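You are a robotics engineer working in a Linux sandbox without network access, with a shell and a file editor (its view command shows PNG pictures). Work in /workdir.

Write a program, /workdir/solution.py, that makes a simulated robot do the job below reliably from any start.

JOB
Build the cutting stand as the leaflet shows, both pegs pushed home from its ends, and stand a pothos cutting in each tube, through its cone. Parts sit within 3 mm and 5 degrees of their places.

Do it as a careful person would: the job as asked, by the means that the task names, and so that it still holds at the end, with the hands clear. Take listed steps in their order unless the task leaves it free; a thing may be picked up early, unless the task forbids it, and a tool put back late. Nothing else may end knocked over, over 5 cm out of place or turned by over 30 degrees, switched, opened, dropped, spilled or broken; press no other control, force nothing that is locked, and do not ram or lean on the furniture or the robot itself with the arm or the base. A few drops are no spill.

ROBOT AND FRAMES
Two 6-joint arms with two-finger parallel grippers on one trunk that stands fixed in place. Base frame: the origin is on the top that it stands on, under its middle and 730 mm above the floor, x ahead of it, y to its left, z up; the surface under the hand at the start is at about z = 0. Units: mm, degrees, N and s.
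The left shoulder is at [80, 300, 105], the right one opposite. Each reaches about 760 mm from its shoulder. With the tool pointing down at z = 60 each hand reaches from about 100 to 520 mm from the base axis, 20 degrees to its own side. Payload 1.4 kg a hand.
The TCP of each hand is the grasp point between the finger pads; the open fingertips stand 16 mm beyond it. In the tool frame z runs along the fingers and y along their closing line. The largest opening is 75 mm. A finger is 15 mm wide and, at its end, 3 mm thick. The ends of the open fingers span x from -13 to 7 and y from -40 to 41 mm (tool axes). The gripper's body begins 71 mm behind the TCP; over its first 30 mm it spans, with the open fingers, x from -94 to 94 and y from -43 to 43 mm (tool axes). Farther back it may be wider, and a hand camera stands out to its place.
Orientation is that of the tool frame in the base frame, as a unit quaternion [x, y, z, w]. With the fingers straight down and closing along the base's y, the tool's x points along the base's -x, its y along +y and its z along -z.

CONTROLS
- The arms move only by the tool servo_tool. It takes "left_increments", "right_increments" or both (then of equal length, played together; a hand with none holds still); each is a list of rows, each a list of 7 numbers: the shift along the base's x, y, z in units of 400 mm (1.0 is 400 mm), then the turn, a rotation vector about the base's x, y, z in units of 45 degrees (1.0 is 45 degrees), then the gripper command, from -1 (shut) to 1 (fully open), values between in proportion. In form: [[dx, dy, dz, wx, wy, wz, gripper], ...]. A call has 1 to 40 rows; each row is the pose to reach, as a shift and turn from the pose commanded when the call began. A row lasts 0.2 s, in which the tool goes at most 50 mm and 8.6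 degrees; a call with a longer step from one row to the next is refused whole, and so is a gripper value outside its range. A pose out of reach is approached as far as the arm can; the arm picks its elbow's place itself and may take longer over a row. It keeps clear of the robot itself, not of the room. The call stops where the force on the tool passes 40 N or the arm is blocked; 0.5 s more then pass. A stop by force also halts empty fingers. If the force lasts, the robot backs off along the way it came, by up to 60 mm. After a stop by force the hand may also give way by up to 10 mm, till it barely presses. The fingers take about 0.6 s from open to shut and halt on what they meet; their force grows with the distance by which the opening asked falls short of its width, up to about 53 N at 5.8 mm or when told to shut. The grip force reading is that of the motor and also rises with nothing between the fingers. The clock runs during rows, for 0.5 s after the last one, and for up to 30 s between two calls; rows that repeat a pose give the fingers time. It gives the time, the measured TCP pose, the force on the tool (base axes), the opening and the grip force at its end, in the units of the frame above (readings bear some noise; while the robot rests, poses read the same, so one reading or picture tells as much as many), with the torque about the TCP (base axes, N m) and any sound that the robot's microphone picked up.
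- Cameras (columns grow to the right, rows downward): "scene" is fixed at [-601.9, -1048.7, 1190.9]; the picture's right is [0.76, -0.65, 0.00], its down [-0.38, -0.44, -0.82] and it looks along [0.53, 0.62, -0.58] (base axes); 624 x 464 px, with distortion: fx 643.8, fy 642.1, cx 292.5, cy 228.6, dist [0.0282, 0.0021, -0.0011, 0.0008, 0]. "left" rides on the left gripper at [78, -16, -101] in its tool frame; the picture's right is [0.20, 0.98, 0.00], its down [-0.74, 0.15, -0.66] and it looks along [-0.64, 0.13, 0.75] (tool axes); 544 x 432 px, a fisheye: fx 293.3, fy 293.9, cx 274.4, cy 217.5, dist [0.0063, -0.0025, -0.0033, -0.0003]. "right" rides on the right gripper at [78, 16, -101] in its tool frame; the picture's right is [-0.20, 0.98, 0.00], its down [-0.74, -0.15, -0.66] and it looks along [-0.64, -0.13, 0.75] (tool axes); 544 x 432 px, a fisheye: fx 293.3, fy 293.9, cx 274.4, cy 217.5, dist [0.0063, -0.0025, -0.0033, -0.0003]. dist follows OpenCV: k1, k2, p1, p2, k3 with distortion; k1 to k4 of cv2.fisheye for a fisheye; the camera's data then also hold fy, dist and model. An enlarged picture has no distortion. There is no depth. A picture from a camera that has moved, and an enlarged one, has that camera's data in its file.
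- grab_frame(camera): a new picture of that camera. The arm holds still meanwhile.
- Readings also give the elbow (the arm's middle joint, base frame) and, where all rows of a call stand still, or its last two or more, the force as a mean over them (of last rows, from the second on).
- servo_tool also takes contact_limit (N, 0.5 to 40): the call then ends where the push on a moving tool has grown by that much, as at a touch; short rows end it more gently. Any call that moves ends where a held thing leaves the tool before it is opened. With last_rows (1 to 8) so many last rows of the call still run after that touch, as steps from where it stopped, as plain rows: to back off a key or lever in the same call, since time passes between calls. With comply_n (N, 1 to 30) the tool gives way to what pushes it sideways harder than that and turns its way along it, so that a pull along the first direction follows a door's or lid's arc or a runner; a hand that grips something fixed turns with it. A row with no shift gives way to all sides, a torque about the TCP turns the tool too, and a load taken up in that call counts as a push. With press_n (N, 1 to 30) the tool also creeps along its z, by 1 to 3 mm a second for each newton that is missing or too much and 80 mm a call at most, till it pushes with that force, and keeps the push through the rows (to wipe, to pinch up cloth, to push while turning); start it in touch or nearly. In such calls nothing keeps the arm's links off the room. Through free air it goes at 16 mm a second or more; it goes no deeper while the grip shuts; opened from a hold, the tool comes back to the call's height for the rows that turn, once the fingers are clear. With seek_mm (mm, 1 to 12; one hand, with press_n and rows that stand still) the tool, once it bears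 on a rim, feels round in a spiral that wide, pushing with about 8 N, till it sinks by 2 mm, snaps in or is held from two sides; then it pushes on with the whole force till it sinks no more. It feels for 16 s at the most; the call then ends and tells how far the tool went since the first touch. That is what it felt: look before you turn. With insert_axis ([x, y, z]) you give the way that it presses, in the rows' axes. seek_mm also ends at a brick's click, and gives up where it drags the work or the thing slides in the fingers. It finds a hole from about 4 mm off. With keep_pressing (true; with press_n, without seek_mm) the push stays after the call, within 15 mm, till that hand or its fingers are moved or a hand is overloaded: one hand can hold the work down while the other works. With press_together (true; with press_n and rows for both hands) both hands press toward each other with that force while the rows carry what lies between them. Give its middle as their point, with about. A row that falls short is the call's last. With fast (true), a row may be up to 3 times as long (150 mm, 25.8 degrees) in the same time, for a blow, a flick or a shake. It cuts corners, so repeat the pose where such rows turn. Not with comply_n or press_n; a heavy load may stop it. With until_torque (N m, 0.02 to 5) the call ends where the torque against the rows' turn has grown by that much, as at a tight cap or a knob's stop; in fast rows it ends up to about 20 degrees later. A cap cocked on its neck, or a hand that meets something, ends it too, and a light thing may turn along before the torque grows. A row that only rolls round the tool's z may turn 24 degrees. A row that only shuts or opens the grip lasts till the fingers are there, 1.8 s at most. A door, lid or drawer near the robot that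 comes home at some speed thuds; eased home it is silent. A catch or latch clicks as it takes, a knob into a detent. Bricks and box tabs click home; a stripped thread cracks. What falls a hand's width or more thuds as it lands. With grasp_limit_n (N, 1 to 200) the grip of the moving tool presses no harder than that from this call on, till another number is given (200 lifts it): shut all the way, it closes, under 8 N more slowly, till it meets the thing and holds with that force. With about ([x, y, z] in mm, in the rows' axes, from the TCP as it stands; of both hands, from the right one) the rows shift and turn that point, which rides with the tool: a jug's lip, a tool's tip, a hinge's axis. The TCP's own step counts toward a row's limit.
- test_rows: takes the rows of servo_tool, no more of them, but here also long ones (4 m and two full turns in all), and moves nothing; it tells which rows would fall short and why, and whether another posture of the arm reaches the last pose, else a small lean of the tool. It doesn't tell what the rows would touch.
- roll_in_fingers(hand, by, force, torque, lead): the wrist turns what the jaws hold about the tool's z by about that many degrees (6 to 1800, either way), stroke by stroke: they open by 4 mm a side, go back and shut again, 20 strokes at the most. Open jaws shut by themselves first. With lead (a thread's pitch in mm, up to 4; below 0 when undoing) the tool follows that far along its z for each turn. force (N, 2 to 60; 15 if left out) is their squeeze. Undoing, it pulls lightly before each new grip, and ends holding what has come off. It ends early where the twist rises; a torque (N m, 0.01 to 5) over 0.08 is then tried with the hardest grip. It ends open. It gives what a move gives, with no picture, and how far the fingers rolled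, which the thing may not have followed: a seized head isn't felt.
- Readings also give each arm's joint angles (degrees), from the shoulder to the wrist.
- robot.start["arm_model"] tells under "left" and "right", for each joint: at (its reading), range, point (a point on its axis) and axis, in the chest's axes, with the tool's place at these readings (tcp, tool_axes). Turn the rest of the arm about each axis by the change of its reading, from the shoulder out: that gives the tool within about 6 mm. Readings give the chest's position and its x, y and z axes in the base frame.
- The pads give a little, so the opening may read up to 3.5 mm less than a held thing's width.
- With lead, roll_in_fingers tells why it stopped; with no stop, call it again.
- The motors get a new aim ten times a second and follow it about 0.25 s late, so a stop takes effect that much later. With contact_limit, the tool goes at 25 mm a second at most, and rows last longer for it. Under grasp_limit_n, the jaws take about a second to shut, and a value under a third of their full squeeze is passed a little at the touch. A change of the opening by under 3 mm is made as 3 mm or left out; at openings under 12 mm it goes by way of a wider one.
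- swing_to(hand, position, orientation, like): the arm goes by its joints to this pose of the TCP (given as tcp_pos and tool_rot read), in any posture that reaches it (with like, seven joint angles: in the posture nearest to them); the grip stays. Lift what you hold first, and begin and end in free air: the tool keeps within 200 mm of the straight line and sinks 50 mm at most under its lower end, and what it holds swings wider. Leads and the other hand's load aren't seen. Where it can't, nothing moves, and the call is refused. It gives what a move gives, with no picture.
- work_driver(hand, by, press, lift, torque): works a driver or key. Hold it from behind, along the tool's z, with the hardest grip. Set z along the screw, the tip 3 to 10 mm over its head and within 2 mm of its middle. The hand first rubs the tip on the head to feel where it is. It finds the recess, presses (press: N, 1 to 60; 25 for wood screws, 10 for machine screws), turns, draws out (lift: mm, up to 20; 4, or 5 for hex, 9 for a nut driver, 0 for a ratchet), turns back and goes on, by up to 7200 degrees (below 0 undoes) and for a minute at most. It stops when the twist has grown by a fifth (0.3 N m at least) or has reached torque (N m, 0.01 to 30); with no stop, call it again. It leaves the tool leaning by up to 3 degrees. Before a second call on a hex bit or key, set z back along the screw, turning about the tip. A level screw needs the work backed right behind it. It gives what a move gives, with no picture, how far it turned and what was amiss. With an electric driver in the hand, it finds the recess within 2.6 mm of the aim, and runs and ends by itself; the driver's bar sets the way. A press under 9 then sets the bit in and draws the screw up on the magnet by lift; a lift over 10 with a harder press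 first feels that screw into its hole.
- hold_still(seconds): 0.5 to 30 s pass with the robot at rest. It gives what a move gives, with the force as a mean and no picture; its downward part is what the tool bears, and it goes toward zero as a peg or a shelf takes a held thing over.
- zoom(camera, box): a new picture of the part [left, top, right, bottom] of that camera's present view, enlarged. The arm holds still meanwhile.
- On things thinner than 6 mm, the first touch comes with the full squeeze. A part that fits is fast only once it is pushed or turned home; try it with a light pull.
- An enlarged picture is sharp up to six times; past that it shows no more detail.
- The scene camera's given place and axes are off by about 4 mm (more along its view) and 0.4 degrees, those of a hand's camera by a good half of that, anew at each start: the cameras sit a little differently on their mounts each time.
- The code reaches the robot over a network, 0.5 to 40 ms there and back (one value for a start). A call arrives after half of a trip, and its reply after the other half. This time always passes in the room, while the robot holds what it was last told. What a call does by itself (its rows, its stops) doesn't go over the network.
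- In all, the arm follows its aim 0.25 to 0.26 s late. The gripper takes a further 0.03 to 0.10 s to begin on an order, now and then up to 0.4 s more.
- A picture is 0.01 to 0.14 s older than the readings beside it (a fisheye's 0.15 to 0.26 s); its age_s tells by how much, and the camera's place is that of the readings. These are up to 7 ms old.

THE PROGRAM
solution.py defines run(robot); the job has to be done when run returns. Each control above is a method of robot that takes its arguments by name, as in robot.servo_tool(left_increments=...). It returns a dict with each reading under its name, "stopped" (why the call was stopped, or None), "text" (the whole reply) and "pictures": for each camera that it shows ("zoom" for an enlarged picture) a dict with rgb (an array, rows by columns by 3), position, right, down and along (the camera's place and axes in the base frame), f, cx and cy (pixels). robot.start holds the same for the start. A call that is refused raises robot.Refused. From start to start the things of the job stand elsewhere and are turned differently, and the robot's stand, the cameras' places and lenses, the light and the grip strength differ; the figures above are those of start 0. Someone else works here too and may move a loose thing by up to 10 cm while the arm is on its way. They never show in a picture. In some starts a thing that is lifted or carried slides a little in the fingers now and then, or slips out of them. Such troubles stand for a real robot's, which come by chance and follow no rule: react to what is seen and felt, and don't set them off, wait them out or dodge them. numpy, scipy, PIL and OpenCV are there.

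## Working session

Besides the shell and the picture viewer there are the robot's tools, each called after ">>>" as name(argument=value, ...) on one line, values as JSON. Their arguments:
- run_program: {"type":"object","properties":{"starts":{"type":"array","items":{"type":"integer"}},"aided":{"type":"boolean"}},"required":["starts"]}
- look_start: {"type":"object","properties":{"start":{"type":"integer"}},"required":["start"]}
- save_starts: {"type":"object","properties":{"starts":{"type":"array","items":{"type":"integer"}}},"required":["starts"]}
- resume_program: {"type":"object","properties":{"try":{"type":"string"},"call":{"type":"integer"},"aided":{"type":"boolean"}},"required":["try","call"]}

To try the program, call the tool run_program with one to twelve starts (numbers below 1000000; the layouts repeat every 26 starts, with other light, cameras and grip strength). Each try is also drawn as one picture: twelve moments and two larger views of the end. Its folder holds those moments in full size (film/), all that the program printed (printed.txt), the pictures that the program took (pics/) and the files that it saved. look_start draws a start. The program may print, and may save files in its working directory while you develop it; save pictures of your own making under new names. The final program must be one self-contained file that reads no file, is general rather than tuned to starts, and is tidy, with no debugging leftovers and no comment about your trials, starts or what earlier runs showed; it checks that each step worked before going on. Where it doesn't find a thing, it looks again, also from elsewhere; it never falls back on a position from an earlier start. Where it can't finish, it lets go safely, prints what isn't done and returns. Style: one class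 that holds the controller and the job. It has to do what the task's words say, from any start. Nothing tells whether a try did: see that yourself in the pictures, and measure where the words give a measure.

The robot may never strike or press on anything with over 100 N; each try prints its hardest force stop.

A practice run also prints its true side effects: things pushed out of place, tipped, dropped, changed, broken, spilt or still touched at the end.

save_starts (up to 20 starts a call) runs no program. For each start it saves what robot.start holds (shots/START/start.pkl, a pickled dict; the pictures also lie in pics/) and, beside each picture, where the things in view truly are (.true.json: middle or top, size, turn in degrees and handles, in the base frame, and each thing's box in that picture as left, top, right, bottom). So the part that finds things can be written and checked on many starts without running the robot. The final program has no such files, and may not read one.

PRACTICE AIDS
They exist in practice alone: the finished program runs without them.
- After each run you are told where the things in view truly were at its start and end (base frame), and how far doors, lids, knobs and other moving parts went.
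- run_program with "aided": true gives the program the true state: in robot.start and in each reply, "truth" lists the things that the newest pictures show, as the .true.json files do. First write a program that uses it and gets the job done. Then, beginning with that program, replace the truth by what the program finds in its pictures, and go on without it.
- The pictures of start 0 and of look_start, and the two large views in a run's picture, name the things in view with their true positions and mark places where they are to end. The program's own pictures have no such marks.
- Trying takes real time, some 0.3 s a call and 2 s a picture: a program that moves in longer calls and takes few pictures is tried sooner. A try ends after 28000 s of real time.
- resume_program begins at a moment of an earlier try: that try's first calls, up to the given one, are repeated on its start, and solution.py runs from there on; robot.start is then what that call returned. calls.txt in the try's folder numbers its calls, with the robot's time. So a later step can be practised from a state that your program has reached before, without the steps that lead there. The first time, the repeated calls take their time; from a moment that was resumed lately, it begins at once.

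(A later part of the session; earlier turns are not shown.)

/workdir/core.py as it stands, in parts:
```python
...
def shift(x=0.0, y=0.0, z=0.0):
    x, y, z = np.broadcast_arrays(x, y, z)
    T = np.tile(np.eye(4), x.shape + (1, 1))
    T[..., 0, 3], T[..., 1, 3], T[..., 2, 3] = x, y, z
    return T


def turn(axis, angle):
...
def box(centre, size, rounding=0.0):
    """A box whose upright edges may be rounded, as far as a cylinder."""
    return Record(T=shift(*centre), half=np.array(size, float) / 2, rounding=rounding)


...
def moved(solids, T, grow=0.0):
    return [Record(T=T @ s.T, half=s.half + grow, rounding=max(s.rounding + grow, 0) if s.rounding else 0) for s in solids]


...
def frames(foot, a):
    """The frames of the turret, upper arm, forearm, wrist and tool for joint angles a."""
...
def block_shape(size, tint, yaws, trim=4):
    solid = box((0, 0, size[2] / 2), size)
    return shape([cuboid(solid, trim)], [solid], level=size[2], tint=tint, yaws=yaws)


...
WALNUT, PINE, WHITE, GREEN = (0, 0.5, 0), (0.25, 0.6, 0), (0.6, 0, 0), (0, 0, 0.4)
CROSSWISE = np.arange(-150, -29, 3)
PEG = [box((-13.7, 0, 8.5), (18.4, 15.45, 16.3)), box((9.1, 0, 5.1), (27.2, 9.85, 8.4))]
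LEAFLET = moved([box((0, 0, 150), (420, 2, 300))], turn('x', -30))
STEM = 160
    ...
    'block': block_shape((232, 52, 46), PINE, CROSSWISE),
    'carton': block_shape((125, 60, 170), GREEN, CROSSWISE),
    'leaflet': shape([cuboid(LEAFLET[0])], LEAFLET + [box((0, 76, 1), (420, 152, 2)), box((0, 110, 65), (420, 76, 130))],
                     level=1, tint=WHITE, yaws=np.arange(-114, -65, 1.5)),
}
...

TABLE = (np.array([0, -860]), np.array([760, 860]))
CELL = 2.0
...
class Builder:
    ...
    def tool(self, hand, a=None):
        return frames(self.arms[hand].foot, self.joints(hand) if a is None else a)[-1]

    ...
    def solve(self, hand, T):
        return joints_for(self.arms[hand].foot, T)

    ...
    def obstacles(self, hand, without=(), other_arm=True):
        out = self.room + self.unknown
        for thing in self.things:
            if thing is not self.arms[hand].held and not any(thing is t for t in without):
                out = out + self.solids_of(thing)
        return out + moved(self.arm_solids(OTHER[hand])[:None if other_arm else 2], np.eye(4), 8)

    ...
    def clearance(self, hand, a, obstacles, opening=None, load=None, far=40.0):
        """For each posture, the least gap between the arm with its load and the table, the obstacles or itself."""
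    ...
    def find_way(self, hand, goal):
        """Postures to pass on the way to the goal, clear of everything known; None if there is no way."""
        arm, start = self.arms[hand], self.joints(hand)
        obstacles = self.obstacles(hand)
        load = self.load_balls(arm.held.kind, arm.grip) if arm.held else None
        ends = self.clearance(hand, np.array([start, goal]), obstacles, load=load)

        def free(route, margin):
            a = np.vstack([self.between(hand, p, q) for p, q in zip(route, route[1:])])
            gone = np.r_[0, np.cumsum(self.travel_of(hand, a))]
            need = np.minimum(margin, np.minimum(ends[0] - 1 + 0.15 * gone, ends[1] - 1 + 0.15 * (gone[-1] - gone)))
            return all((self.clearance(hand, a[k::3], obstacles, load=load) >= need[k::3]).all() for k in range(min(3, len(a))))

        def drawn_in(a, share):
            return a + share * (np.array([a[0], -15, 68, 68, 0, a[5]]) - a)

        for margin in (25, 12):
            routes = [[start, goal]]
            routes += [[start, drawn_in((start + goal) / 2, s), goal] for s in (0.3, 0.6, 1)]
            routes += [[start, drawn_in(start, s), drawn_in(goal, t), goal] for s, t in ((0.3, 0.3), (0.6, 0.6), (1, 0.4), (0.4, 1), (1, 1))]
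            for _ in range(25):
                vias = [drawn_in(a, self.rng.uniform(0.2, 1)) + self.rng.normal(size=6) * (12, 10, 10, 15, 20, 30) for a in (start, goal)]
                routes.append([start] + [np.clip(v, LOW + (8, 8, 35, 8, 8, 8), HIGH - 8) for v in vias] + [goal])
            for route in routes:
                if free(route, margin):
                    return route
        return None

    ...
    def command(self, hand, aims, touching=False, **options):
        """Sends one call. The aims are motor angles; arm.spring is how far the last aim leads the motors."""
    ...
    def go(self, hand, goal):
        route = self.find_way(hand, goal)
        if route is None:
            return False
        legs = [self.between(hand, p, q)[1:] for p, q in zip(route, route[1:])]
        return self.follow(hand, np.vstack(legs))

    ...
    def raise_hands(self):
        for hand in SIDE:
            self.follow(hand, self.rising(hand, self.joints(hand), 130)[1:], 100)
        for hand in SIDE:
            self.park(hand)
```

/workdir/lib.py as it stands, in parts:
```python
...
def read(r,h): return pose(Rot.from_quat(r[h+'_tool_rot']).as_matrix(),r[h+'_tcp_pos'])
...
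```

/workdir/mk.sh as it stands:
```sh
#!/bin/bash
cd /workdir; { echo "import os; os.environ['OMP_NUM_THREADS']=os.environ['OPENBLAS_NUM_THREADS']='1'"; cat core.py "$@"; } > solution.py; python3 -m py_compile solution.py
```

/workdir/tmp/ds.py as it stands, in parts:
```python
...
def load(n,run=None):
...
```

View /workdir/tmp/o.png

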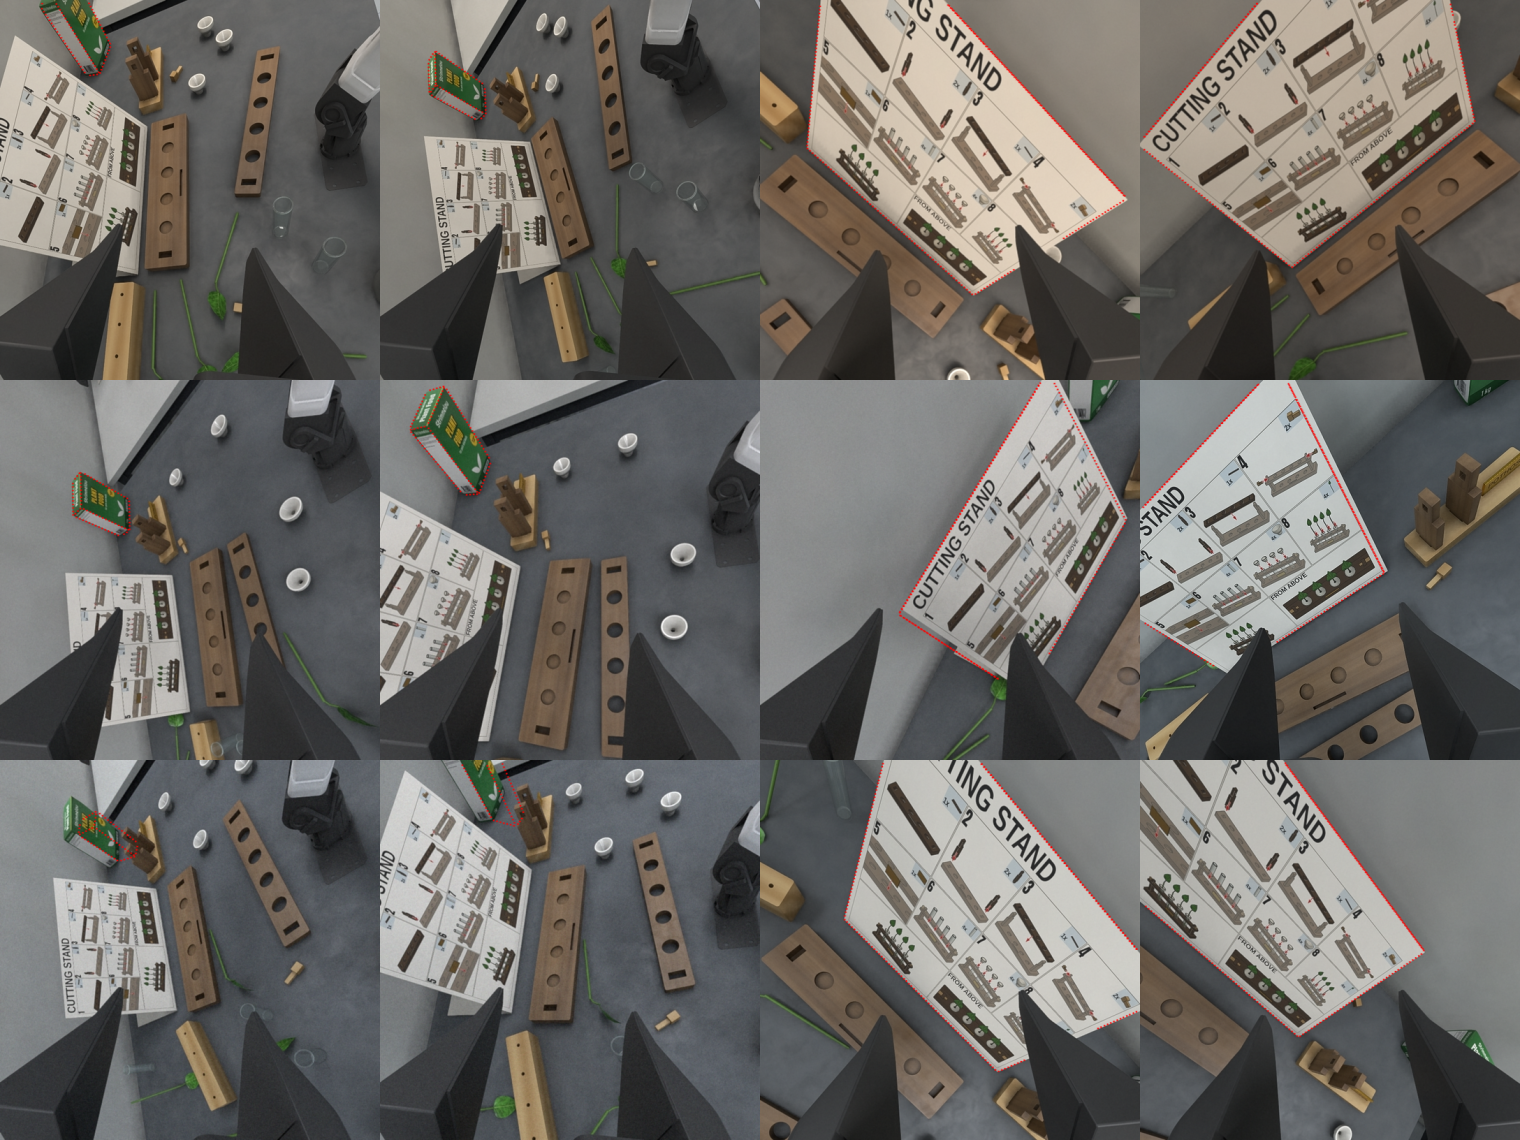

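```bash
cd /workdir && python3 - <<'E'
s=open('core.py').read()
s=s.replace("LEAFLET = moved([box((0, 0, 150), (420, 2, 300))], turn('x', -30))","LEAFLET = moved([box((0, 0, 150), (420, 2, 300))], shift(z=5) @ turn('x', -30))")
s=s.replace("block_shape((125, 60, 170), GREEN, CROSSWISE)","block_shape((122, 58, 186), GREEN, np.arange(-125, -54, 3))")
s=s.replace("level=1, tint=WHITE, yaws=np.arange(-114","level=5, tint=WHITE, yaws=np.arange(-114")
s=s.replace("TABLE = (np.array([0, -860]), np.array([760, 860]))","TABLE = (np.array([0, -960]), np.array([800, 880]))")
s=s.replace("""        ends = self.clearance(hand, np.array([start, goal]), obstacles, load=load)
""","""        ends = self.clearance(hand, np.array([start, goal]), obstacles, load=load)
        if ends[1] < 2:
            return None
""")
open('core.py','w').write(s)
E
cat > dev_probe.py <<'E'

import pickle
def run(robot):
    b=Builder(robot);b.raise_hands();rng=np.random.default_rng(1);L=[]
    h='right';arm=b.arms[h]
    for base in([-10,-5,65,70,10,20.],[-20,15,60,25,-20,-40.],[-10,-35,110,25,30,80.]):
        base=np.array(base);print(b.tool(h,base)[:3,3],b.clearance(h,base[None],b.obstacles(h)))
        if b.clearance(h,base[None],b.obstacles(h))[0]<39 or not b.go(h,base): continue
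        aim=arm.read+arm.spring
        def send(tag,aims):
            nonlocal aim
            arm.spring=aim-arm.read;aim=aims[-1].copy()
            b.command(h,np.array(aims),touching=True);r=b.reply
            L.append((tag,aim.copy(),arm.read.copy(),np.r_[r[h+'_contact_force'],r[h+'_torque']]))
        for d in(np.array([1,-1,1,-1,1,1]),-np.array([1,-1,1,-1,1,1])):
            send('ramp',aim+np.linspace(0,2.5,9)[1:,None]*d)
            for k in range(6): send('step',[aim+0.12*d])
            for k in range(2): send('big',[aim+0.5*d])
        f=np.array([0.55,0.9,0.9,0.7,0.6,0.4])
        for per,hi,lo,n in((1,2.5,1,10),(2,1.5,.5,8),(2,1.5,.5,8),(2,1.3,.3,16),(2,1.3,.3,16),(3,1.3,.5,10)):
            c=aim+rng.normal(size=6)*.4
            amp=np.repeat(np.linspace(hi,lo,n)*(-1)**np.arange(n),per)
            send(f'dith{per}_{n}',np.vstack([c+amp[:,None]*f*np.array([1,-1,1,-1,1,1]),c]))
        arm.spring=aim-arm.read;L.append(None)
    pickle.dump(L,open('log.pkl','wb'))
E
./mk.sh dev_probe.py; cat > tmp/t.py <<'E'
from ds import *
for base in([-10,-5,65,70,10,20.],[-20,15,60,25,-20,-40.],[-10,-35,110,25,30,80.]): print(frames(shift(60,-300),np.array(base))[-1][:3,3])
E
cd tmp; python3 t.py
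```

```text
[ 389.18 -372.32  356.27]
[ 577.7  -456.18  406.51]
[ 371.57 -401.26  393.48]
```

>>> run_program(starts=[9,13,3])

```text
start 9: the program ran to its end; ended at 60 s after 29 calls; force stops 0; side effects: none; picture: runs/011_start9/film.png
truly, at the start (base frame, mm): walnut base board middle [408.0, -60.0, 12.0], turned -97.0 degrees; walnut rail middle [288.0, -50.0, 8.0], turned -90.0 degrees; walnut upright middle [515.0, -362.0, 64.0], turned -87.0 degrees; locking peg middle [499.0, 471.0, 9.0], turned 76.0 degrees; walnut upright middle [518.0, -422.0, 64.0], turned -87.0 degrees; locking peg middle [452.0, -335.0, 9.0], turned -79.0 degrees; brass name plate middle [521.0, -497.0, 28.0], turned -87.0 degrees; glass tube middle [412.0, 221.0, 53.0], turned -107.0 degrees; ceramic cone middle [181.0, -79.0, 15.0], turned -18.0 degrees; pothos cutting middle [637.0, 229.0, 4.0], turned 169.0 degrees; glass tube middle [346.0, 220.0, 53.0], turned -169.0 degrees; ceramic cone middle [414.0, -537.0, 15.0], turned -18.0 degrees; pothos cutting middle [625.0, 362.0, 15.0], turned 99.0 degrees; glass tube middle [428.0, 341.0, 53.0], turned 176.0 degrees; ceramic cone middle [155.0, -224.0, 15.0], turned 55.0 degrees; pothos cutting middle [324.0, 290.0, 15.0], turned 139.0 degrees
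truly, at the end (base frame, mm): walnut base board middle [408.0, -60.0, 12.0], turned -97.0 degrees; walnut rail middle [288.0, -50.0, 8.0], turned -90.0 degrees; walnut upright middle [515.0, -362.0, 64.0], turned -87.0 degrees; locking peg middle [499.0, 471.0, 9.0], turned 76.0 degrees; walnut upright middle [518.0, -422.0, 64.0], turned -87.0 degrees; locking peg middle [452.0, -335.0, 9.0], turned -79.0 degrees; brass name plate middle [521.0, -497.0, 28.0], turned -87.0 degrees; glass tube middle [412.0, 221.0, 53.0], turned -107.0 degrees; ceramic cone middle [181.0, -79.0, 15.0], turned -18.0 degrees; pothos cutting middle [637.0, 229.0, 4.0], turned 169.0 degrees; glass tube middle [346.0, 220.0, 53.0], turned -169.0 degrees; ceramic cone middle [414.0, -537.0, 15.0], turned -18.0 degrees; pothos cutting middle [625.0, 362.0, 15.0], turned 99.0 degrees; glass tube middle [428.0, 341.0, 53.0], turned 176.0 degrees; ceramic cone middle [155.0, -224.0, 15.0], turned 55.0 degrees; pothos cutting middle [324.0, 290.0, 15.0], turned 139.0 degrees
[ 389.18019332 -372.31764018  356.26606821] [40.]
[ 577.70054061 -456.18199191  406.51088821] [37.89925019]
[ 371.56507494 -401.26493397  393.47691061] [24.54283603]

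start 13: the program ran to its end; ended at 60 s after 29 calls; force stops 0; side effects: none; picture: runs/011_start13/film.png
truly, at the start (base frame, mm): walnut base board middle [363.0, 0.0, 12.0], turned -90.0 degrees; walnut rail middle [239.0, -28.0, 8.0], turned -94.0 degrees; walnut upright middle [445.0, -291.0, 64.0], turned -88.0 degrees; locking peg middle [148.0, 281.0, 9.0], turned -168.0 degrees; walnut upright middle [447.0, -351.0, 64.0], turned -88.0 degrees; locking peg middle [156.0, -344.0, 9.0], turned -113.0 degrees; brass name plate middle [449.0, -426.0, 28.0], turned -88.0 degrees; glass tube middle [337.0, 353.0, 53.0], turned -162.0 degrees; ceramic cone middle [633.0, -233.0, 15.0], turned -116.0 degrees; pothos cutting middle [412.0, 569.0, 20.0], turned -82.0 degrees; glass tube middle [584.0, 491.0, 53.0], turned -38.0 degrees; ceramic cone middle [289.0, -482.0, 15.0], turned -84.0 degrees; pothos cutting middle [108.0, 489.0, 50.0], turned -85.0 degrees; glass tube middle [230.0, 365.0, 53.0], turned -9.0 degrees; ceramic cone middle [307.0, -361.0, 15.0], turned 22.0 degrees; pothos cutting middle [482.0, 336.0, 7.0], turned -3.0 degrees
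truly, at the end (base frame, mm): walnut base board middle [363.0, 0.0, 12.0], turned -90.0 degrees; walnut rail middle [239.0, -28.0, 8.0], turned -94.0 degrees; walnut upright middle [445.0, -291.0, 64.0], turned -88.0 degrees; locking peg middle [148.0, 281.0, 9.0], turned -168.0 degrees; walnut upright middle [447.0, -351.0, 64.0], turned -88.0 degrees; locking peg middle [156.0, -344.0, 9.0], turned -113.0 degrees; brass name plate middle [449.0, -426.0, 28.0], turned -88.0 degrees; glass tube middle [337.0, 353.0, 53.0], turned -162.0 degrees; ceramic cone middle [633.0, -233.0, 15.0], turned -116.0 degrees; pothos cutting middle [412.0, 569.0, 20.0], turned -82.0 degrees; glass tube middle [584.0, 491.0, 53.0], turned -38.0 degrees; ceramic cone middle [289.0, -482.0, 15.0], turned -84.0 degrees; pothos cutting middle [108.0, 489.0, 50.0], turned -85.0 degrees; glass tube middle [230.0, 365.0, 53.0], turned -9.0 degrees; ceramic cone middle [307.0, -361.0, 15.0], turned 22.0 degrees; pothos cutting middle [482.0, 336.0, 7.0], turned -3.0 degrees
[ 389.18019332 -372.31764018  356.26606821] [40.]
[ 577.70054061 -456.18199191  406.51088821] [37.89925019]
[ 371.56507494 -401.26493397  393.47691061] [24.54283603]

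start 3: the program ran to its end; ended at 61 s after 29 calls; force stops 0; side effects: none; picture: runs/011_start3/film.png
truly, at the start (base frame, mm): walnut base board middle [425.0, -265.0, 12.0], turned -89.0 degrees; walnut rail middle [209.0, -411.0, 8.0], turned -100.0 degrees; walnut upright middle [489.0, -562.0, 64.0], turned -88.0 degrees; locking peg middle [259.0, 26.0, 9.0], turned -10.0 degrees; walnut upright middle [491.0, -622.0, 64.0], turned -88.0 degrees; locking peg middle [416.0, -638.0, 9.0], turned 59.0 degrees; brass name plate middle [494.0, -697.0, 28.0], turned -88.0 degrees; glass tube middle [124.0, -47.0, 53.0], turned 30.0 degrees; ceramic cone middle [352.0, -555.0, 15.0], turned -50.0 degrees; pothos cutting middle [192.0, 123.0, 20.0], turned 88.0 degrees; glass tube middle [420.0, 243.0, 53.0], turned 63.0 degrees; ceramic cone middle [676.0, -554.0, 15.0], turned 21.0 degrees; pothos cutting middle [417.0, 91.0, 15.0], turned 131.0 degrees; glass tube middle [187.0, -125.0, 53.0], turned 84.0 degrees; ceramic cone middle [329.0, -758.0, 15.0], turned -130.0 degrees; pothos cutting middle [284.0, -65.0, 20.0], turned 162.0 degrees
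truly, at the end (base frame, mm): walnut base board middle [425.0, -265.0, 12.0], turned -89.0 degrees; walnut rail middle [209.0, -411.0, 8.0], turned -100.0 degrees; walnut upright middle [489.0, -562.0, 64.0], turned -88.0 degrees; locking peg middle [259.0, 26.0, 9.0], turned -10.0 degrees; walnut upright middle [491.0, -622.0, 64.0], turned -88.0 degrees; locking peg middle [416.0, -638.0, 9.0], turned 59.0 degrees; brass name plate middle [494.0, -697.0, 28.0], turned -88.0 degrees; glass tube middle [124.0, -47.0, 53.0], turned 30.0 degrees; ceramic cone middle [352.0, -555.0, 15.0], turned -50.0 degrees; pothos cutting middle [192.0, 123.0, 20.0], turned 88.0 degrees; glass tube middle [420.0, 243.0, 53.0], turned 63.0 degrees; ceramic cone middle [676.0, -554.0, 15.0], turned 21.0 degrees; pothos cutting middle [417.0, 91.0, 15.0], turned 131.0 degrees; glass tube middle [187.0, -125.0, 53.0], turned 84.0 degrees; ceramic cone middle [329.0, -758.0, 15.0], turned -130.0 degrees; pothos cutting middle [284.0, -65.0, 20.0], turned 162.0 degrees
[ 389.18019332 -372.31764018  356.26606821] [40.]
[ 577.70054061 -456.18199191  406.51088821] [37.89925019]
[ 371.56507494 -401.26493397  393.47691061] [24.54283603]
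```

```bash
cd /workdir/tmp && cat > fr.py <<'E'
from ds import *
for n in(9,13,3):
  L=pickle.load(open(f'/workdir/runs/011_start{n}/log.pkl','rb'))
  prev=None;print(n)
  for e in L:
    if e is None: print('---');prev=None;continue
    tag,aim,read,w=e
    print(tag.ljust(8),'err',aim-read,'mv',read-prev if prev is not None else 0)
    prev=read
E
python3 fr.py
```

```text
9
ramp     err [ 0.48 -0.68  0.56 -0.83  0.46  0.4 ] mv 0
step     err [ 0.44 -0.77  0.69 -0.96  0.56  0.52] mv [ 0.16 -0.03 -0.01  0.01  0.02 -0.01]
step     err [ 0.34 -0.44  0.31 -0.54  0.39  0.04] mv [ 0.22 -0.45  0.5  -0.54  0.29  0.61]
step     err [ 0.38 -0.56  0.41 -0.69  0.4   0.16] mv [ 0.08 -0.    0.02  0.03  0.11 -0.  ]
step     err [ 0.15 -0.44  0.23 -0.44  0.34  0.28] mv [ 0.34 -0.23  0.3  -0.37  0.18  0.  ]
step     err [ 0.17 -0.57  0.36 -0.54  0.26  0.1 ] mv [ 0.1   0.01 -0.01 -0.02  0.2   0.3 ]
step     err [ 0.32 -0.66  0.46 -0.64  0.37  0.22] mv [-0.03 -0.03  0.02 -0.02  0.01 -0.  ]
big      err [ 0.21 -0.35  0.06 -0.44 -0.02  0.32] mv [ 0.61 -0.81  0.89 -0.7   0.89  0.4 ]
big      err [ 0.33 -0.5   0.37 -0.57  0.16  0.22] mv [ 0.37 -0.35  0.2  -0.37  0.32  0.59]
ramp     err [-0.14  0.5  -0.64  0.52 -0.15 -0.27] mv [-2.02  1.5  -1.49  1.41 -2.19 -2.  ]
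step     err [-0.29  0.62 -0.75  0.65 -0.35 -0.4 ] mv [ 0.02 -0.   -0.01 -0.01  0.09  0.  ]
step     err [-0.41  0.67 -0.87  0.76 -0.47 -0.52] mv [ 0.01  0.07 -0.01  0.01 -0.   -0.  ]
step     err [-0.48  0.79 -0.98  0.89 -0.52 -0.63] mv [-0.05  0.   -0.   -0.   -0.08 -0.01]
step     err [-0.32  0.5  -0.77  0.65 -0.33 -0.26] mv [-0.28  0.41 -0.34  0.35 -0.31 -0.49]
step     err [-0.36  0.65 -0.93  0.81 -0.34 -0.28] mv [-0.08 -0.03  0.04 -0.04 -0.11 -0.1 ]
step     err [-0.19  0.75 -1.05  0.93 -0.26 -0.2 ] mv [-0.3   0.02  0.01 -0.   -0.2  -0.2 ]
big      err [-0.46  0.75 -0.92  0.87 -0.67 -0.5 ] mv [-0.23  0.51 -0.63  0.56 -0.09 -0.2 ]
big      err [-0.06  0.68 -1.01  0.82  0.03 -0.39] mv [-0.9   0.57 -0.42  0.54 -1.2  -0.6 ]
dith1_10 err [-0.06 -0.38  0.49 -0.44  0.21 -0.12] mv [ 0.14  1.38 -1.37  0.74  0.18 -0.09]
dith2_8  err [ 0.28  0.06 -0.3   0.13  0.3   0.11] mv [-0.56 -0.21  0.94 -0.45 -0.07 -0.01]
dith2_8  err [ 0.14 -0.25  0.02 -0.04 -0.16 -0.02] mv [-0.15  0.25 -0.52  0.42  0.48  0.  ]
dith2_16 err [-0.04 -0.18  0.14 -0.11  0.04  0.09] mv [-0.13 -0.17 -0.12 -0.04  0.32  0.3 ]
dith2_16 err [ 0.04  0.05 -0.3   0.06 -0.16 -0.13] mv [-1.17 -0.98  0.38 -0.34  0.28  0.31]
dith3_10 err [-0.03 -0.08 -0.15  0.06  0.    0.13] mv [ 0.92 -0.32 -0.3   0.81  0.09  0.  ]
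---
13
ramp     err [ 0.44 -0.78  0.63 -0.67  0.63  0.81] mv 0
step     err [ 0.29 -0.49  0.36 -0.38  0.38  0.52] mv [ 0.27 -0.41  0.38 -0.41  0.37  0.41]
step     err [ 0.38 -0.61  0.48 -0.5   0.47  0.65] mv [ 0.04 -0.    0.    0.    0.03 -0.01]
step     err [ 0.32 -0.72  0.59 -0.63  0.48  0.67] mv [ 0.18 -0.01  0.01  0.01  0.11  0.1 ]
step     err [ 0.43 -0.47  0.33 -0.31  0.61  0.69] mv [ 0.01 -0.37  0.38 -0.44 -0.01  0.1 ]
step     err [ 0.55 -0.59  0.45 -0.43  0.73  0.81] mv [0. 0. 0. 0. 0. 0.]
step     err [ 0.4  -0.67  0.58 -0.57  0.68  0.82] mv [ 0.27 -0.03 -0.    0.02  0.17  0.11]
big      err [ 0.09 -0.79  0.59 -0.75  0.08  0.42] mv [ 0.81 -0.39  0.49 -0.32  1.1   0.9 ]
big      err [ 0.35 -0.67  0.51 -0.54  0.15  0.32] mv [ 0.24 -0.62  0.58 -0.71  0.43  0.59]
ramp     err [-0.46  0.71 -1.01  0.95 -0.64 -0.58] mv [-1.69  1.12 -0.98  1.01 -1.71 -1.6 ]
step     err [-0.28 -0.08  0.01  0.02 -0.46 -0.49] mv [-0.29  0.91 -1.15  1.05 -0.3  -0.2 ]
step     err [-0.13  0.03 -0.07  0.19 -0.37 -0.42] mv [-0.28  0.02 -0.03 -0.05 -0.21 -0.19]
step     err [-0.18  0.15 -0.2   0.29 -0.47 -0.54] mv [-0.06 -0.    0.01  0.01 -0.02  0.  ]
step     err [-0.14  0.26 -0.33  0.41 -0.42 -0.56] mv [-0.17  0.01  0.01  0.01 -0.17 -0.11]
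step     err [-0.22  0.34 -0.43  0.48 -0.51 -0.39] mv [-0.04  0.03 -0.03  0.05 -0.03 -0.29]
step     err [-0.34  0.46 -0.55  0.6  -0.63 -0.51] mv [0. 0. 0. 0. 0. 0.]
big      err [-0.44  0.58 -0.85  0.69 -0.73 -0.61] mv [-0.39  0.38 -0.2   0.42 -0.4  -0.4 ]
big      err [-0.38  0.33 -0.52  0.39 -0.66 -0.5 ] mv [-0.57  0.75 -0.83  0.8  -0.57 -0.61]
dith1_10 err [ 0.04 -0.38  0.37 -0.35  0.11 -0.22] mv [-0.28  1.04 -0.76  0.22 -0.41 -0.1 ]
dith2_8  err [ 0.09 -0.36  0.21 -0.13  0.04 -0.01] mv [-0.27  0.21  0.3  -0.1   0.08  0.  ]
dith2_8  err [ 0.09 -0.2   0.25 -0.18 -0.14 -0.03] mv [-0.29 -0.22 -0.23  0.28  0.19 -0.1 ]
dith2_16 err [-0.05 -0.21  0.01 -0.13 -0.36 -0.01] mv [-0.18 -0.09  0.24 -0.16  0.74  0.39]
dith2_16 err [ 0.02 -0.26  0.02 -0.13 -0.25 -0.03] mv [-1.15 -0.71 -0.08 -0.17 -0.02  0.1 ]
dith3_10 err [-0.11 -0.12 -0.09 -0.06 -0.4  -0.06] mv [ 0.97 -0.58 -0.04  0.75  0.41  0.3 ]
---
3
ramp     err [ 0.26 -0.09 -0.23 -0.02  0.67  0.29] mv 0
step     err [ 0.38 -0.21 -0.12 -0.15  0.79  0.41] mv [-0.    0.    0.01  0.01 -0.   -0.  ]
step     err [ 0.42 -0.32  0.   -0.27  0.9   0.54] mv [ 0.07 -0.01 -0.01  0.    0.01 -0.  ]
step     err [ 0.45 -0.51  0.16 -0.41  0.92  0.56] mv [ 0.09  0.07 -0.04  0.03  0.1   0.1 ]
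step     err [ 0.2  -0.01 -0.47  0.11  0.42  0.08] mv [ 0.37 -0.61  0.75 -0.65  0.62  0.6 ]
step     err [ 0.17 -0.07 -0.35  0.15  0.37 -0.  ] mv [ 0.15 -0.06 -0.   -0.16  0.18  0.2 ]
step     err [ 0.29 -0.18 -0.23  0.02  0.48  0.12] mv [-0.   -0.01  0.    0.01  0.   -0.  ]
big      err [-0.09 -0.21 -0.12  0.06  0.18  0.02] mv [ 0.88 -0.47  0.39 -0.53  0.81  0.6 ]
big      err [ 0.14 -0.48  0.27 -0.37  0.26  0.12] mv [ 0.27 -0.23  0.11 -0.07  0.42  0.39]
ramp     err [-0.38  0.72 -1.19  0.96 -0.53 -0.68] mv [-1.98  1.29 -1.03  1.17 -1.71 -1.7 ]
step     err [-0.22  0.53 -1.01  0.8  -0.34 -0.61] mv [-0.27  0.31 -0.31  0.28 -0.31 -0.2 ]
step     err [-0.39  0.61 -1.14  0.93 -0.58 -0.72] mv [ 0.05  0.04  0.01 -0.01  0.12 -0.  ]
step     err [-0.25  0.69 -1.23  1.   -0.48 -0.74] mv [-0.27  0.04 -0.03  0.05 -0.22 -0.1 ]
step     err [-0.12  0.39 -0.73  0.59 -0.33 -0.65] mv [-0.25  0.42 -0.62  0.53 -0.27 -0.21]
step     err [-0.25  0.51 -0.85  0.71 -0.44 -0.77] mv [ 0.01 -0.    0.    0.   -0.01  0.  ]
step     err [-0.08  0.33 -0.75  0.55 -0.26 -0.6 ] mv [-0.29  0.31 -0.22  0.28 -0.31 -0.3 ]
big      err [-0.24  0.56 -1.06  0.88 -0.48 -0.8 ] mv [-0.34  0.27 -0.18  0.17 -0.28 -0.3 ]
big      err [-0.37  0.72 -1.02  0.99 -0.56 -0.9 ] mv [-0.37  0.33 -0.55  0.39 -0.41 -0.4 ]
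dith1_10 err [ 0.08 -0.21 -0.05 -0.16  0.1  -0.42] mv [-0.31  1.26 -0.83  0.64 -0.3  -0.3 ]
dith2_8  err [ 0.02 -0.13 -0.17 -0.04  0.03 -0.3 ] mv [-0.16  0.15  0.27 -0.    0.08  0.1 ]
dith2_8  err [ 0.01  0.28 -0.67  0.32 -0.05 -0.52] mv [-0.29 -0.47  0.3  -0.12  0.09  0.1 ]
dith2_16 err [-0.08 -0.08 -0.16 -0.03 -0.14 -0.42] mv [-0.22  0.25 -0.5   0.23  0.61  0.3 ]
dith2_16 err [-0.04 -0.14 -0.29  0.15 -0.07 -0.33] mv [-1.13 -0.69  0.06 -0.35  0.01  0.  ]
dith3_10 err [ 0.17 -0.08 -0.05 -0.04  0.31 -0.37] mv [ 0.64 -0.5  -0.39  1.01 -0.12  0.3 ]
---
```

```bash
cd /workdir && cat > dev_probe.py <<'E'

import pickle
def run(robot):
    b=Builder(robot);b.raise_hands();rng=np.random.default_rng(1);L=[]
    h='right';arm=b.arms[h]
    base=b.solve(h,shift(400,-200,190)@turn('y',145))
    print(base,b.clearance(h,base[None],b.obstacles(h)))
    if b.clearance(h,base[None],b.obstacles(h))[0]<30 or not b.go(h,base): return
    aim=arm.read+arm.spring;c0=aim.copy()
    def send(tag,aims,x=None):
        nonlocal aim
        arm.spring=aim-arm.read;aim=aims[-1].copy();before=arm.read
        b.command(h,np.array(aims),touching=True);r=b.reply
        L.append((tag,aim.copy(),arm.read.copy(),before,x))
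    f=np.array([0.5,0.75,0.85,0.75,0.6,0.5])
    for per,hi,lo,n,sg in((1,3,.8,20,[1,-1,1,-1,1,1]),(1,2.5,.5,39,[1,-1,1,-1,-1,1]),(2,1.5,.5,19,[1,-1,1,-1,1,1]),(2,1.5,.4,19,[1,-1,1,1,-1,1]),(2,1.5,.4,8,[1,-1,1,-1,-1,1])):
        for k in range(10):
            c=c0+rng.normal(size=6)*.3
            amp=np.repeat(np.linspace(hi,lo,n)*(-1)**np.arange(n),per)
            send(f'dith{per}_{n}_{sg}',np.vstack([c+amp[:,None]*f*np.array(sg),c]))
    for k in range(70):
        x=rng.uniform(.8,2.4,6)*f*np.where(abs(arm.read-c0)>.6,np.sign(c0-arm.read),rng.choice([-1,1],6))
        send('pulse',np.array([arm.read+x,arm.read]),x)
    pickle.dump(L,open('log.pkl','wb'))
E
./mk.sh dev_probe.py
```

```text
(no output)
```

>>> run_program(starts=[9,3])

```text
start 9: the program ran to its end; ended at 417 s after 125 calls; force stops 0; side effects: none; picture: runs/012_start9/film.png
truly, at the start (base frame, mm): walnut base board middle [408.0, -60.0, 12.0], turned -97.0 degrees; walnut rail middle [288.0, -50.0, 8.0], turned -90.0 degrees; walnut upright middle [515.0, -362.0, 64.0], turned -87.0 degrees; locking peg middle [499.0, 471.0, 9.0], turned 76.0 degrees; walnut upright middle [518.0, -422.0, 64.0], turned -87.0 degrees; locking peg middle [452.0, -335.0, 9.0], turned -79.0 degrees; brass name plate middle [521.0, -497.0, 28.0], turned -87.0 degrees; glass tube middle [412.0, 221.0, 53.0], turned -107.0 degrees; ceramic cone middle [181.0, -79.0, 15.0], turned -18.0 degrees; pothos cutting middle [637.0, 229.0, 4.0], turned 169.0 degrees; glass tube middle [346.0, 220.0, 53.0], turned -169.0 degrees; ceramic cone middle [414.0, -537.0, 15.0], turned -18.0 degrees; pothos cutting middle [625.0, 362.0, 15.0], turned 99.0 degrees; glass tube middle [428.0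, 341.0, 53.0], turned 176.0 degrees; ceramic cone middle [155.0, -224.0, 15.0], turned 55.0 degrees; pothos cutting middle [324.0, 290.0, 15.0], turned 139.0 degrees
truly, at the end (base frame, mm): walnut base board middle [408.0, -60.0, 12.0], turned -97.0 degrees; walnut rail middle [288.0, -50.0, 8.0], turned -90.0 degrees; walnut upright middle [515.0, -362.0, 64.0], turned -87.0 degrees; locking peg middle [499.0, 471.0, 9.0], turned 76.0 degrees; walnut upright middle [518.0, -422.0, 64.0], turned -87.0 degrees; locking peg middle [452.0, -335.0, 9.0], turned -79.0 degrees; brass name plate middle [521.0, -497.0, 28.0], turned -87.0 degrees; glass tube middle [412.0, 221.0, 53.0], turned -107.0 degrees; ceramic cone middle [181.0, -79.0, 15.0], turned -18.0 degrees; pothos cutting middle [637.0, 229.0, 4.0], turned 169.0 degrees; glass tube middle [346.0, 220.0, 53.0], turned -169.0 degrees; ceramic cone middle [414.0, -537.0, 15.0], turned -18.0 degrees; pothos cutting middle [625.0, 362.0, 15.0], turned 99.0 degrees; glass tube middle [428.0, 341.0, 53.0], turned 176.0 degrees; ceramic cone middle [155.0, -224.0, 15.0], turned 55.0 degrees; pothos cutting middle [324.0, 290.0, 15.0], turned 139.0 degrees
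[19.61133416 -2.40839516 96.01523139 52.98474891 11.09953495 16.27091581] [40.]

start 3: the program ran to its end; ended at 417 s after 125 calls; force stops 0; side effects: none; picture: runs/012_start3/film.png
truly, at the start (base frame, mm): walnut base board middle [425.0, -265.0, 12.0], turned -89.0 degrees; walnut rail middle [209.0, -411.0, 8.0], turned -100.0 degrees; walnut upright middle [489.0, -562.0, 64.0], turned -88.0 degrees; locking peg middle [259.0, 26.0, 9.0], turned -10.0 degrees; walnut upright middle [491.0, -622.0, 64.0], turned -88.0 degrees; locking peg middle [416.0, -638.0, 9.0], turned 59.0 degrees; brass name plate middle [494.0, -697.0, 28.0], turned -88.0 degrees; glass tube middle [124.0, -47.0, 53.0], turned 30.0 degrees; ceramic cone middle [352.0, -555.0, 15.0], turned -50.0 degrees; pothos cutting middle [192.0, 123.0, 20.0], turned 88.0 degrees; glass tube middle [420.0, 243.0, 53.0], turned 63.0 degrees; ceramic cone middle [676.0, -554.0, 15.0], turned 21.0 degrees; pothos cutting middle [417.0, 91.0, 15.0], turned 131.0 degrees; glass tube middle [187.0, -125.0, 53.0], turned 84.0 degrees; ceramic cone middle [329.0, -758.0, 15.0], turned -130.0 degrees; pothos cutting middle [284.0, -65.0, 20.0], turned 162.0 degrees
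truly, at the end (base frame, mm): walnut base board middle [425.0, -265.0, 12.0], turned -89.0 degrees; walnut rail middle [209.0, -411.0, 8.0], turned -100.0 degrees; walnut upright middle [489.0, -562.0, 64.0], turned -88.0 degrees; locking peg middle [259.0, 26.0, 9.0], turned -10.0 degrees; walnut upright middle [491.0, -622.0, 64.0], turned -88.0 degrees; locking peg middle [416.0, -638.0, 9.0], turned 59.0 degrees; brass name plate middle [494.0, -697.0, 28.0], turned -88.0 degrees; glass tube middle [124.0, -47.0, 53.0], turned 30.0 degrees; ceramic cone middle [352.0, -555.0, 15.0], turned -50.0 degrees; pothos cutting middle [192.0, 123.0, 20.0], turned 88.0 degrees; glass tube middle [420.0, 243.0, 53.0], turned 63.0 degrees; pothos cutting middle [417.0, 91.0, 15.0], turned 131.0 degrees; glass tube middle [187.0, -125.0, 53.0], turned 84.0 degrees; ceramic cone middle [329.0, -758.0, 15.0], turned -130.0 degrees; pothos cutting middle [284.0, -65.0, 20.0], turned 162.0 degrees; glass tube middle [652.0, 265.0, 53.0], turned -101.0 degrees
[19.61133416 -2.40839516 96.01523139 52.98474891 11.09953495 16.27091581] [40.]
```

```bash
cd /workdir/tmp && cat > fr.py <<'E'
from ds import *
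for n in(9,3):
  L=pickle.load(open(f'/workdir/runs/012_start{n}/log.pkl','rb'))
  for tag in dict.fromkeys(e[0] for e in L):
    E=[e for e in L if e[0]==tag]
    if tag!='pulse':
        err=np.array([e[1]-e[2] for e in E]);d=np.array([frames(np.eye(4),e[1])[-1][:3,3]-frames(np.eye(4),e[2])[-1][:3,3] for e in E])
        print(n,tag.ljust(36),err.mean(0),err.std(0),'xyz',d.mean(0),d.std(0))
    else:
        x=np.array([e[4] for e in E]);m=np.array([e[2]-e[3] for e in E])*np.sign(x);x=abs(x)
        for j in range(6):
            o=np.argsort(x[:,j]);g=np.array_split(o,7)
            print(j,' '.join(f'{x[i,j].mean():.2f}:{m[i,j].mean():.2f}~{m[i,j].std():.2f}' for i in g))
E
python3 fr.py
```

```text
9 dith1_20_[1, -1, 1, -1, 1, 1]        [ 0.05 -0.11 -0.09 -0.15  0.08 -0.07] [0.09 0.1  0.13 0.11 0.12 0.14] xyz [0.64 0.27 1.47] [0.31 0.5  0.39]
9 dith1_39_[1, -1, 1, -1, -1, 1]       [ 0.11 -0.13  0.01 -0.17  0.18 -0.11] [0.08 0.1  0.11 0.2  0.12 0.05] xyz [0.35 0.26 1.05] [0.63 0.41 0.4 ]
9 dith2_19_[1, -1, 1, -1, 1, 1]        [ 0.   -0.2   0.   -0.13 -0.01 -0.13] [0.07 0.08 0.14 0.14 0.15 0.11] xyz [0.19 0.   1.38] [0.45 0.44 0.42]
9 dith2_19_[1, -1, 1, 1, -1, 1]        [ 0.06 -0.24  0.1  -0.15  0.12 -0.14] [0.06 0.09 0.06 0.12 0.07 0.07] xyz [-0.08 -0.09  1.12] [0.51 0.19 0.76]
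9 dith2_8_[1, -1, 1, -1, -1, 1]        [ 0.02 -0.22  0.11 -0.21 -0.02 -0.1 ] [0.1  0.13 0.21 0.12 0.11 0.1 ] xyz [0.08 0.14 0.97] [0.7  0.65 0.79]
0 0.43:0.06~0.07 0.53:0.04~0.12 0.63:0.05~0.10 0.76:-0.04~0.10 0.95:0.09~0.11 1.02:0.14~0.04 1.11:0.14~0.13
1 0.66:0.01~0.07 0.82:0.06~0.15 1.01:0.12~0.17 1.21:0.06~0.09 1.43:0.17~0.22 1.59:0.24~0.34 1.73:0.30~0.24
2 0.80:0.09~0.16 1.00:0.09~0.14 1.17:0.24~0.25 1.42:0.31~0.23 1.59:0.21~0.18 1.70:0.32~0.18 1.90:0.54~0.26
3 0.73:0.15~0.18 0.89:0.12~0.14 1.09:0.15~0.17 1.30:0.30~0.15 1.47:0.25~0.23 1.62:0.27~0.19 1.76:0.28~0.28
4 0.54:0.12~0.12 0.71:0.08~0.12 0.83:0.12~0.13 0.93:0.14~0.13 1.09:0.19~0.17 1.21:0.27~0.15 1.35:0.17~0.10
5 0.46:0.05~0.09 0.61:0.06~0.09 0.70:0.11~0.14 0.82:0.19~0.19 0.95:0.07~0.15 1.08:0.08~0.15 1.15:0.22~0.17
3 dith1_20_[1, -1, 1, -1, 1, 1]        [ 0.07 -0.02 -0.23  0.06  0.16 -0.29] [0.05 0.06 0.09 0.11 0.09 0.1 ] xyz [ 0.41 -0.08  1.44] [0.41 0.41 0.44]
3 dith1_39_[1, -1, 1, -1, -1, 1]       [ 0.08 -0.07 -0.1  -0.    0.14 -0.33] [0.07 0.07 0.08 0.09 0.08 0.06] xyz [ 0.19 -0.08  1.03] [0.51 0.32 0.28]
3 dith2_19_[1, -1, 1, -1, 1, 1]        [ 0.02 -0.09 -0.1   0.17  0.11 -0.34] [0.08 0.07 0.08 0.12 0.12 0.08] xyz [-0.39 -0.63  0.87] [0.55 0.43 0.46]
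3 dith2_19_[1, -1, 1, 1, -1, 1]        [ 0.03 -0.18  0.06 -0.03  0.09 -0.34] [0.06 0.07 0.1  0.07 0.07 0.07] xyz [-0.28 -0.44  0.78] [0.32 0.5  0.39]
3 dith2_8_[1, -1, 1, -1, -1, 1]        [-0.01 -0.15 -0.05  0.   -0.02 -0.3 ] [0.09 0.09 0.11 0.15 0.09 0.09] xyz [-0.07 -0.28  1.14] [0.59 0.46 0.32]
0 0.43:0.01~0.08 0.53:0.00~0.08 0.63:0.12~0.11 0.76:0.08~0.10 0.95:0.15~0.08 1.02:0.18~0.07 1.11:0.23~0.09
1 0.66:0.02~0.07 0.82:0.05~0.07 1.01:0.18~0.19 1.21:0.13~0.09 1.43:0.33~0.13 1.59:0.40~0.17 1.73:0.49~0.14
2 0.80:0.07~0.17 1.00:0.10~0.11 1.17:0.23~0.16 1.42:0.36~0.14 1.59:0.41~0.13 1.70:0.46~0.18 1.90:0.55~0.11
3 0.73:0.07~0.12 0.89:0.15~0.14 1.09:0.24~0.17 1.30:0.29~0.20 1.47:0.25~0.25 1.62:0.32~0.21 1.76:0.25~0.25
4 0.54:0.02~0.11 0.71:0.12~0.12 0.83:0.20~0.13 0.93:0.20~0.09 1.09:0.18~0.06 1.21:0.23~0.11 1.35:0.26~0.20
5 0.46:-0.04~0.13 0.61:-0.09~0.10 0.70:-0.08~0.07 0.82:-0.05~0.09 0.95:-0.04~0.08 1.08:-0.01~0.07 1.15:-0.08~0.11
```

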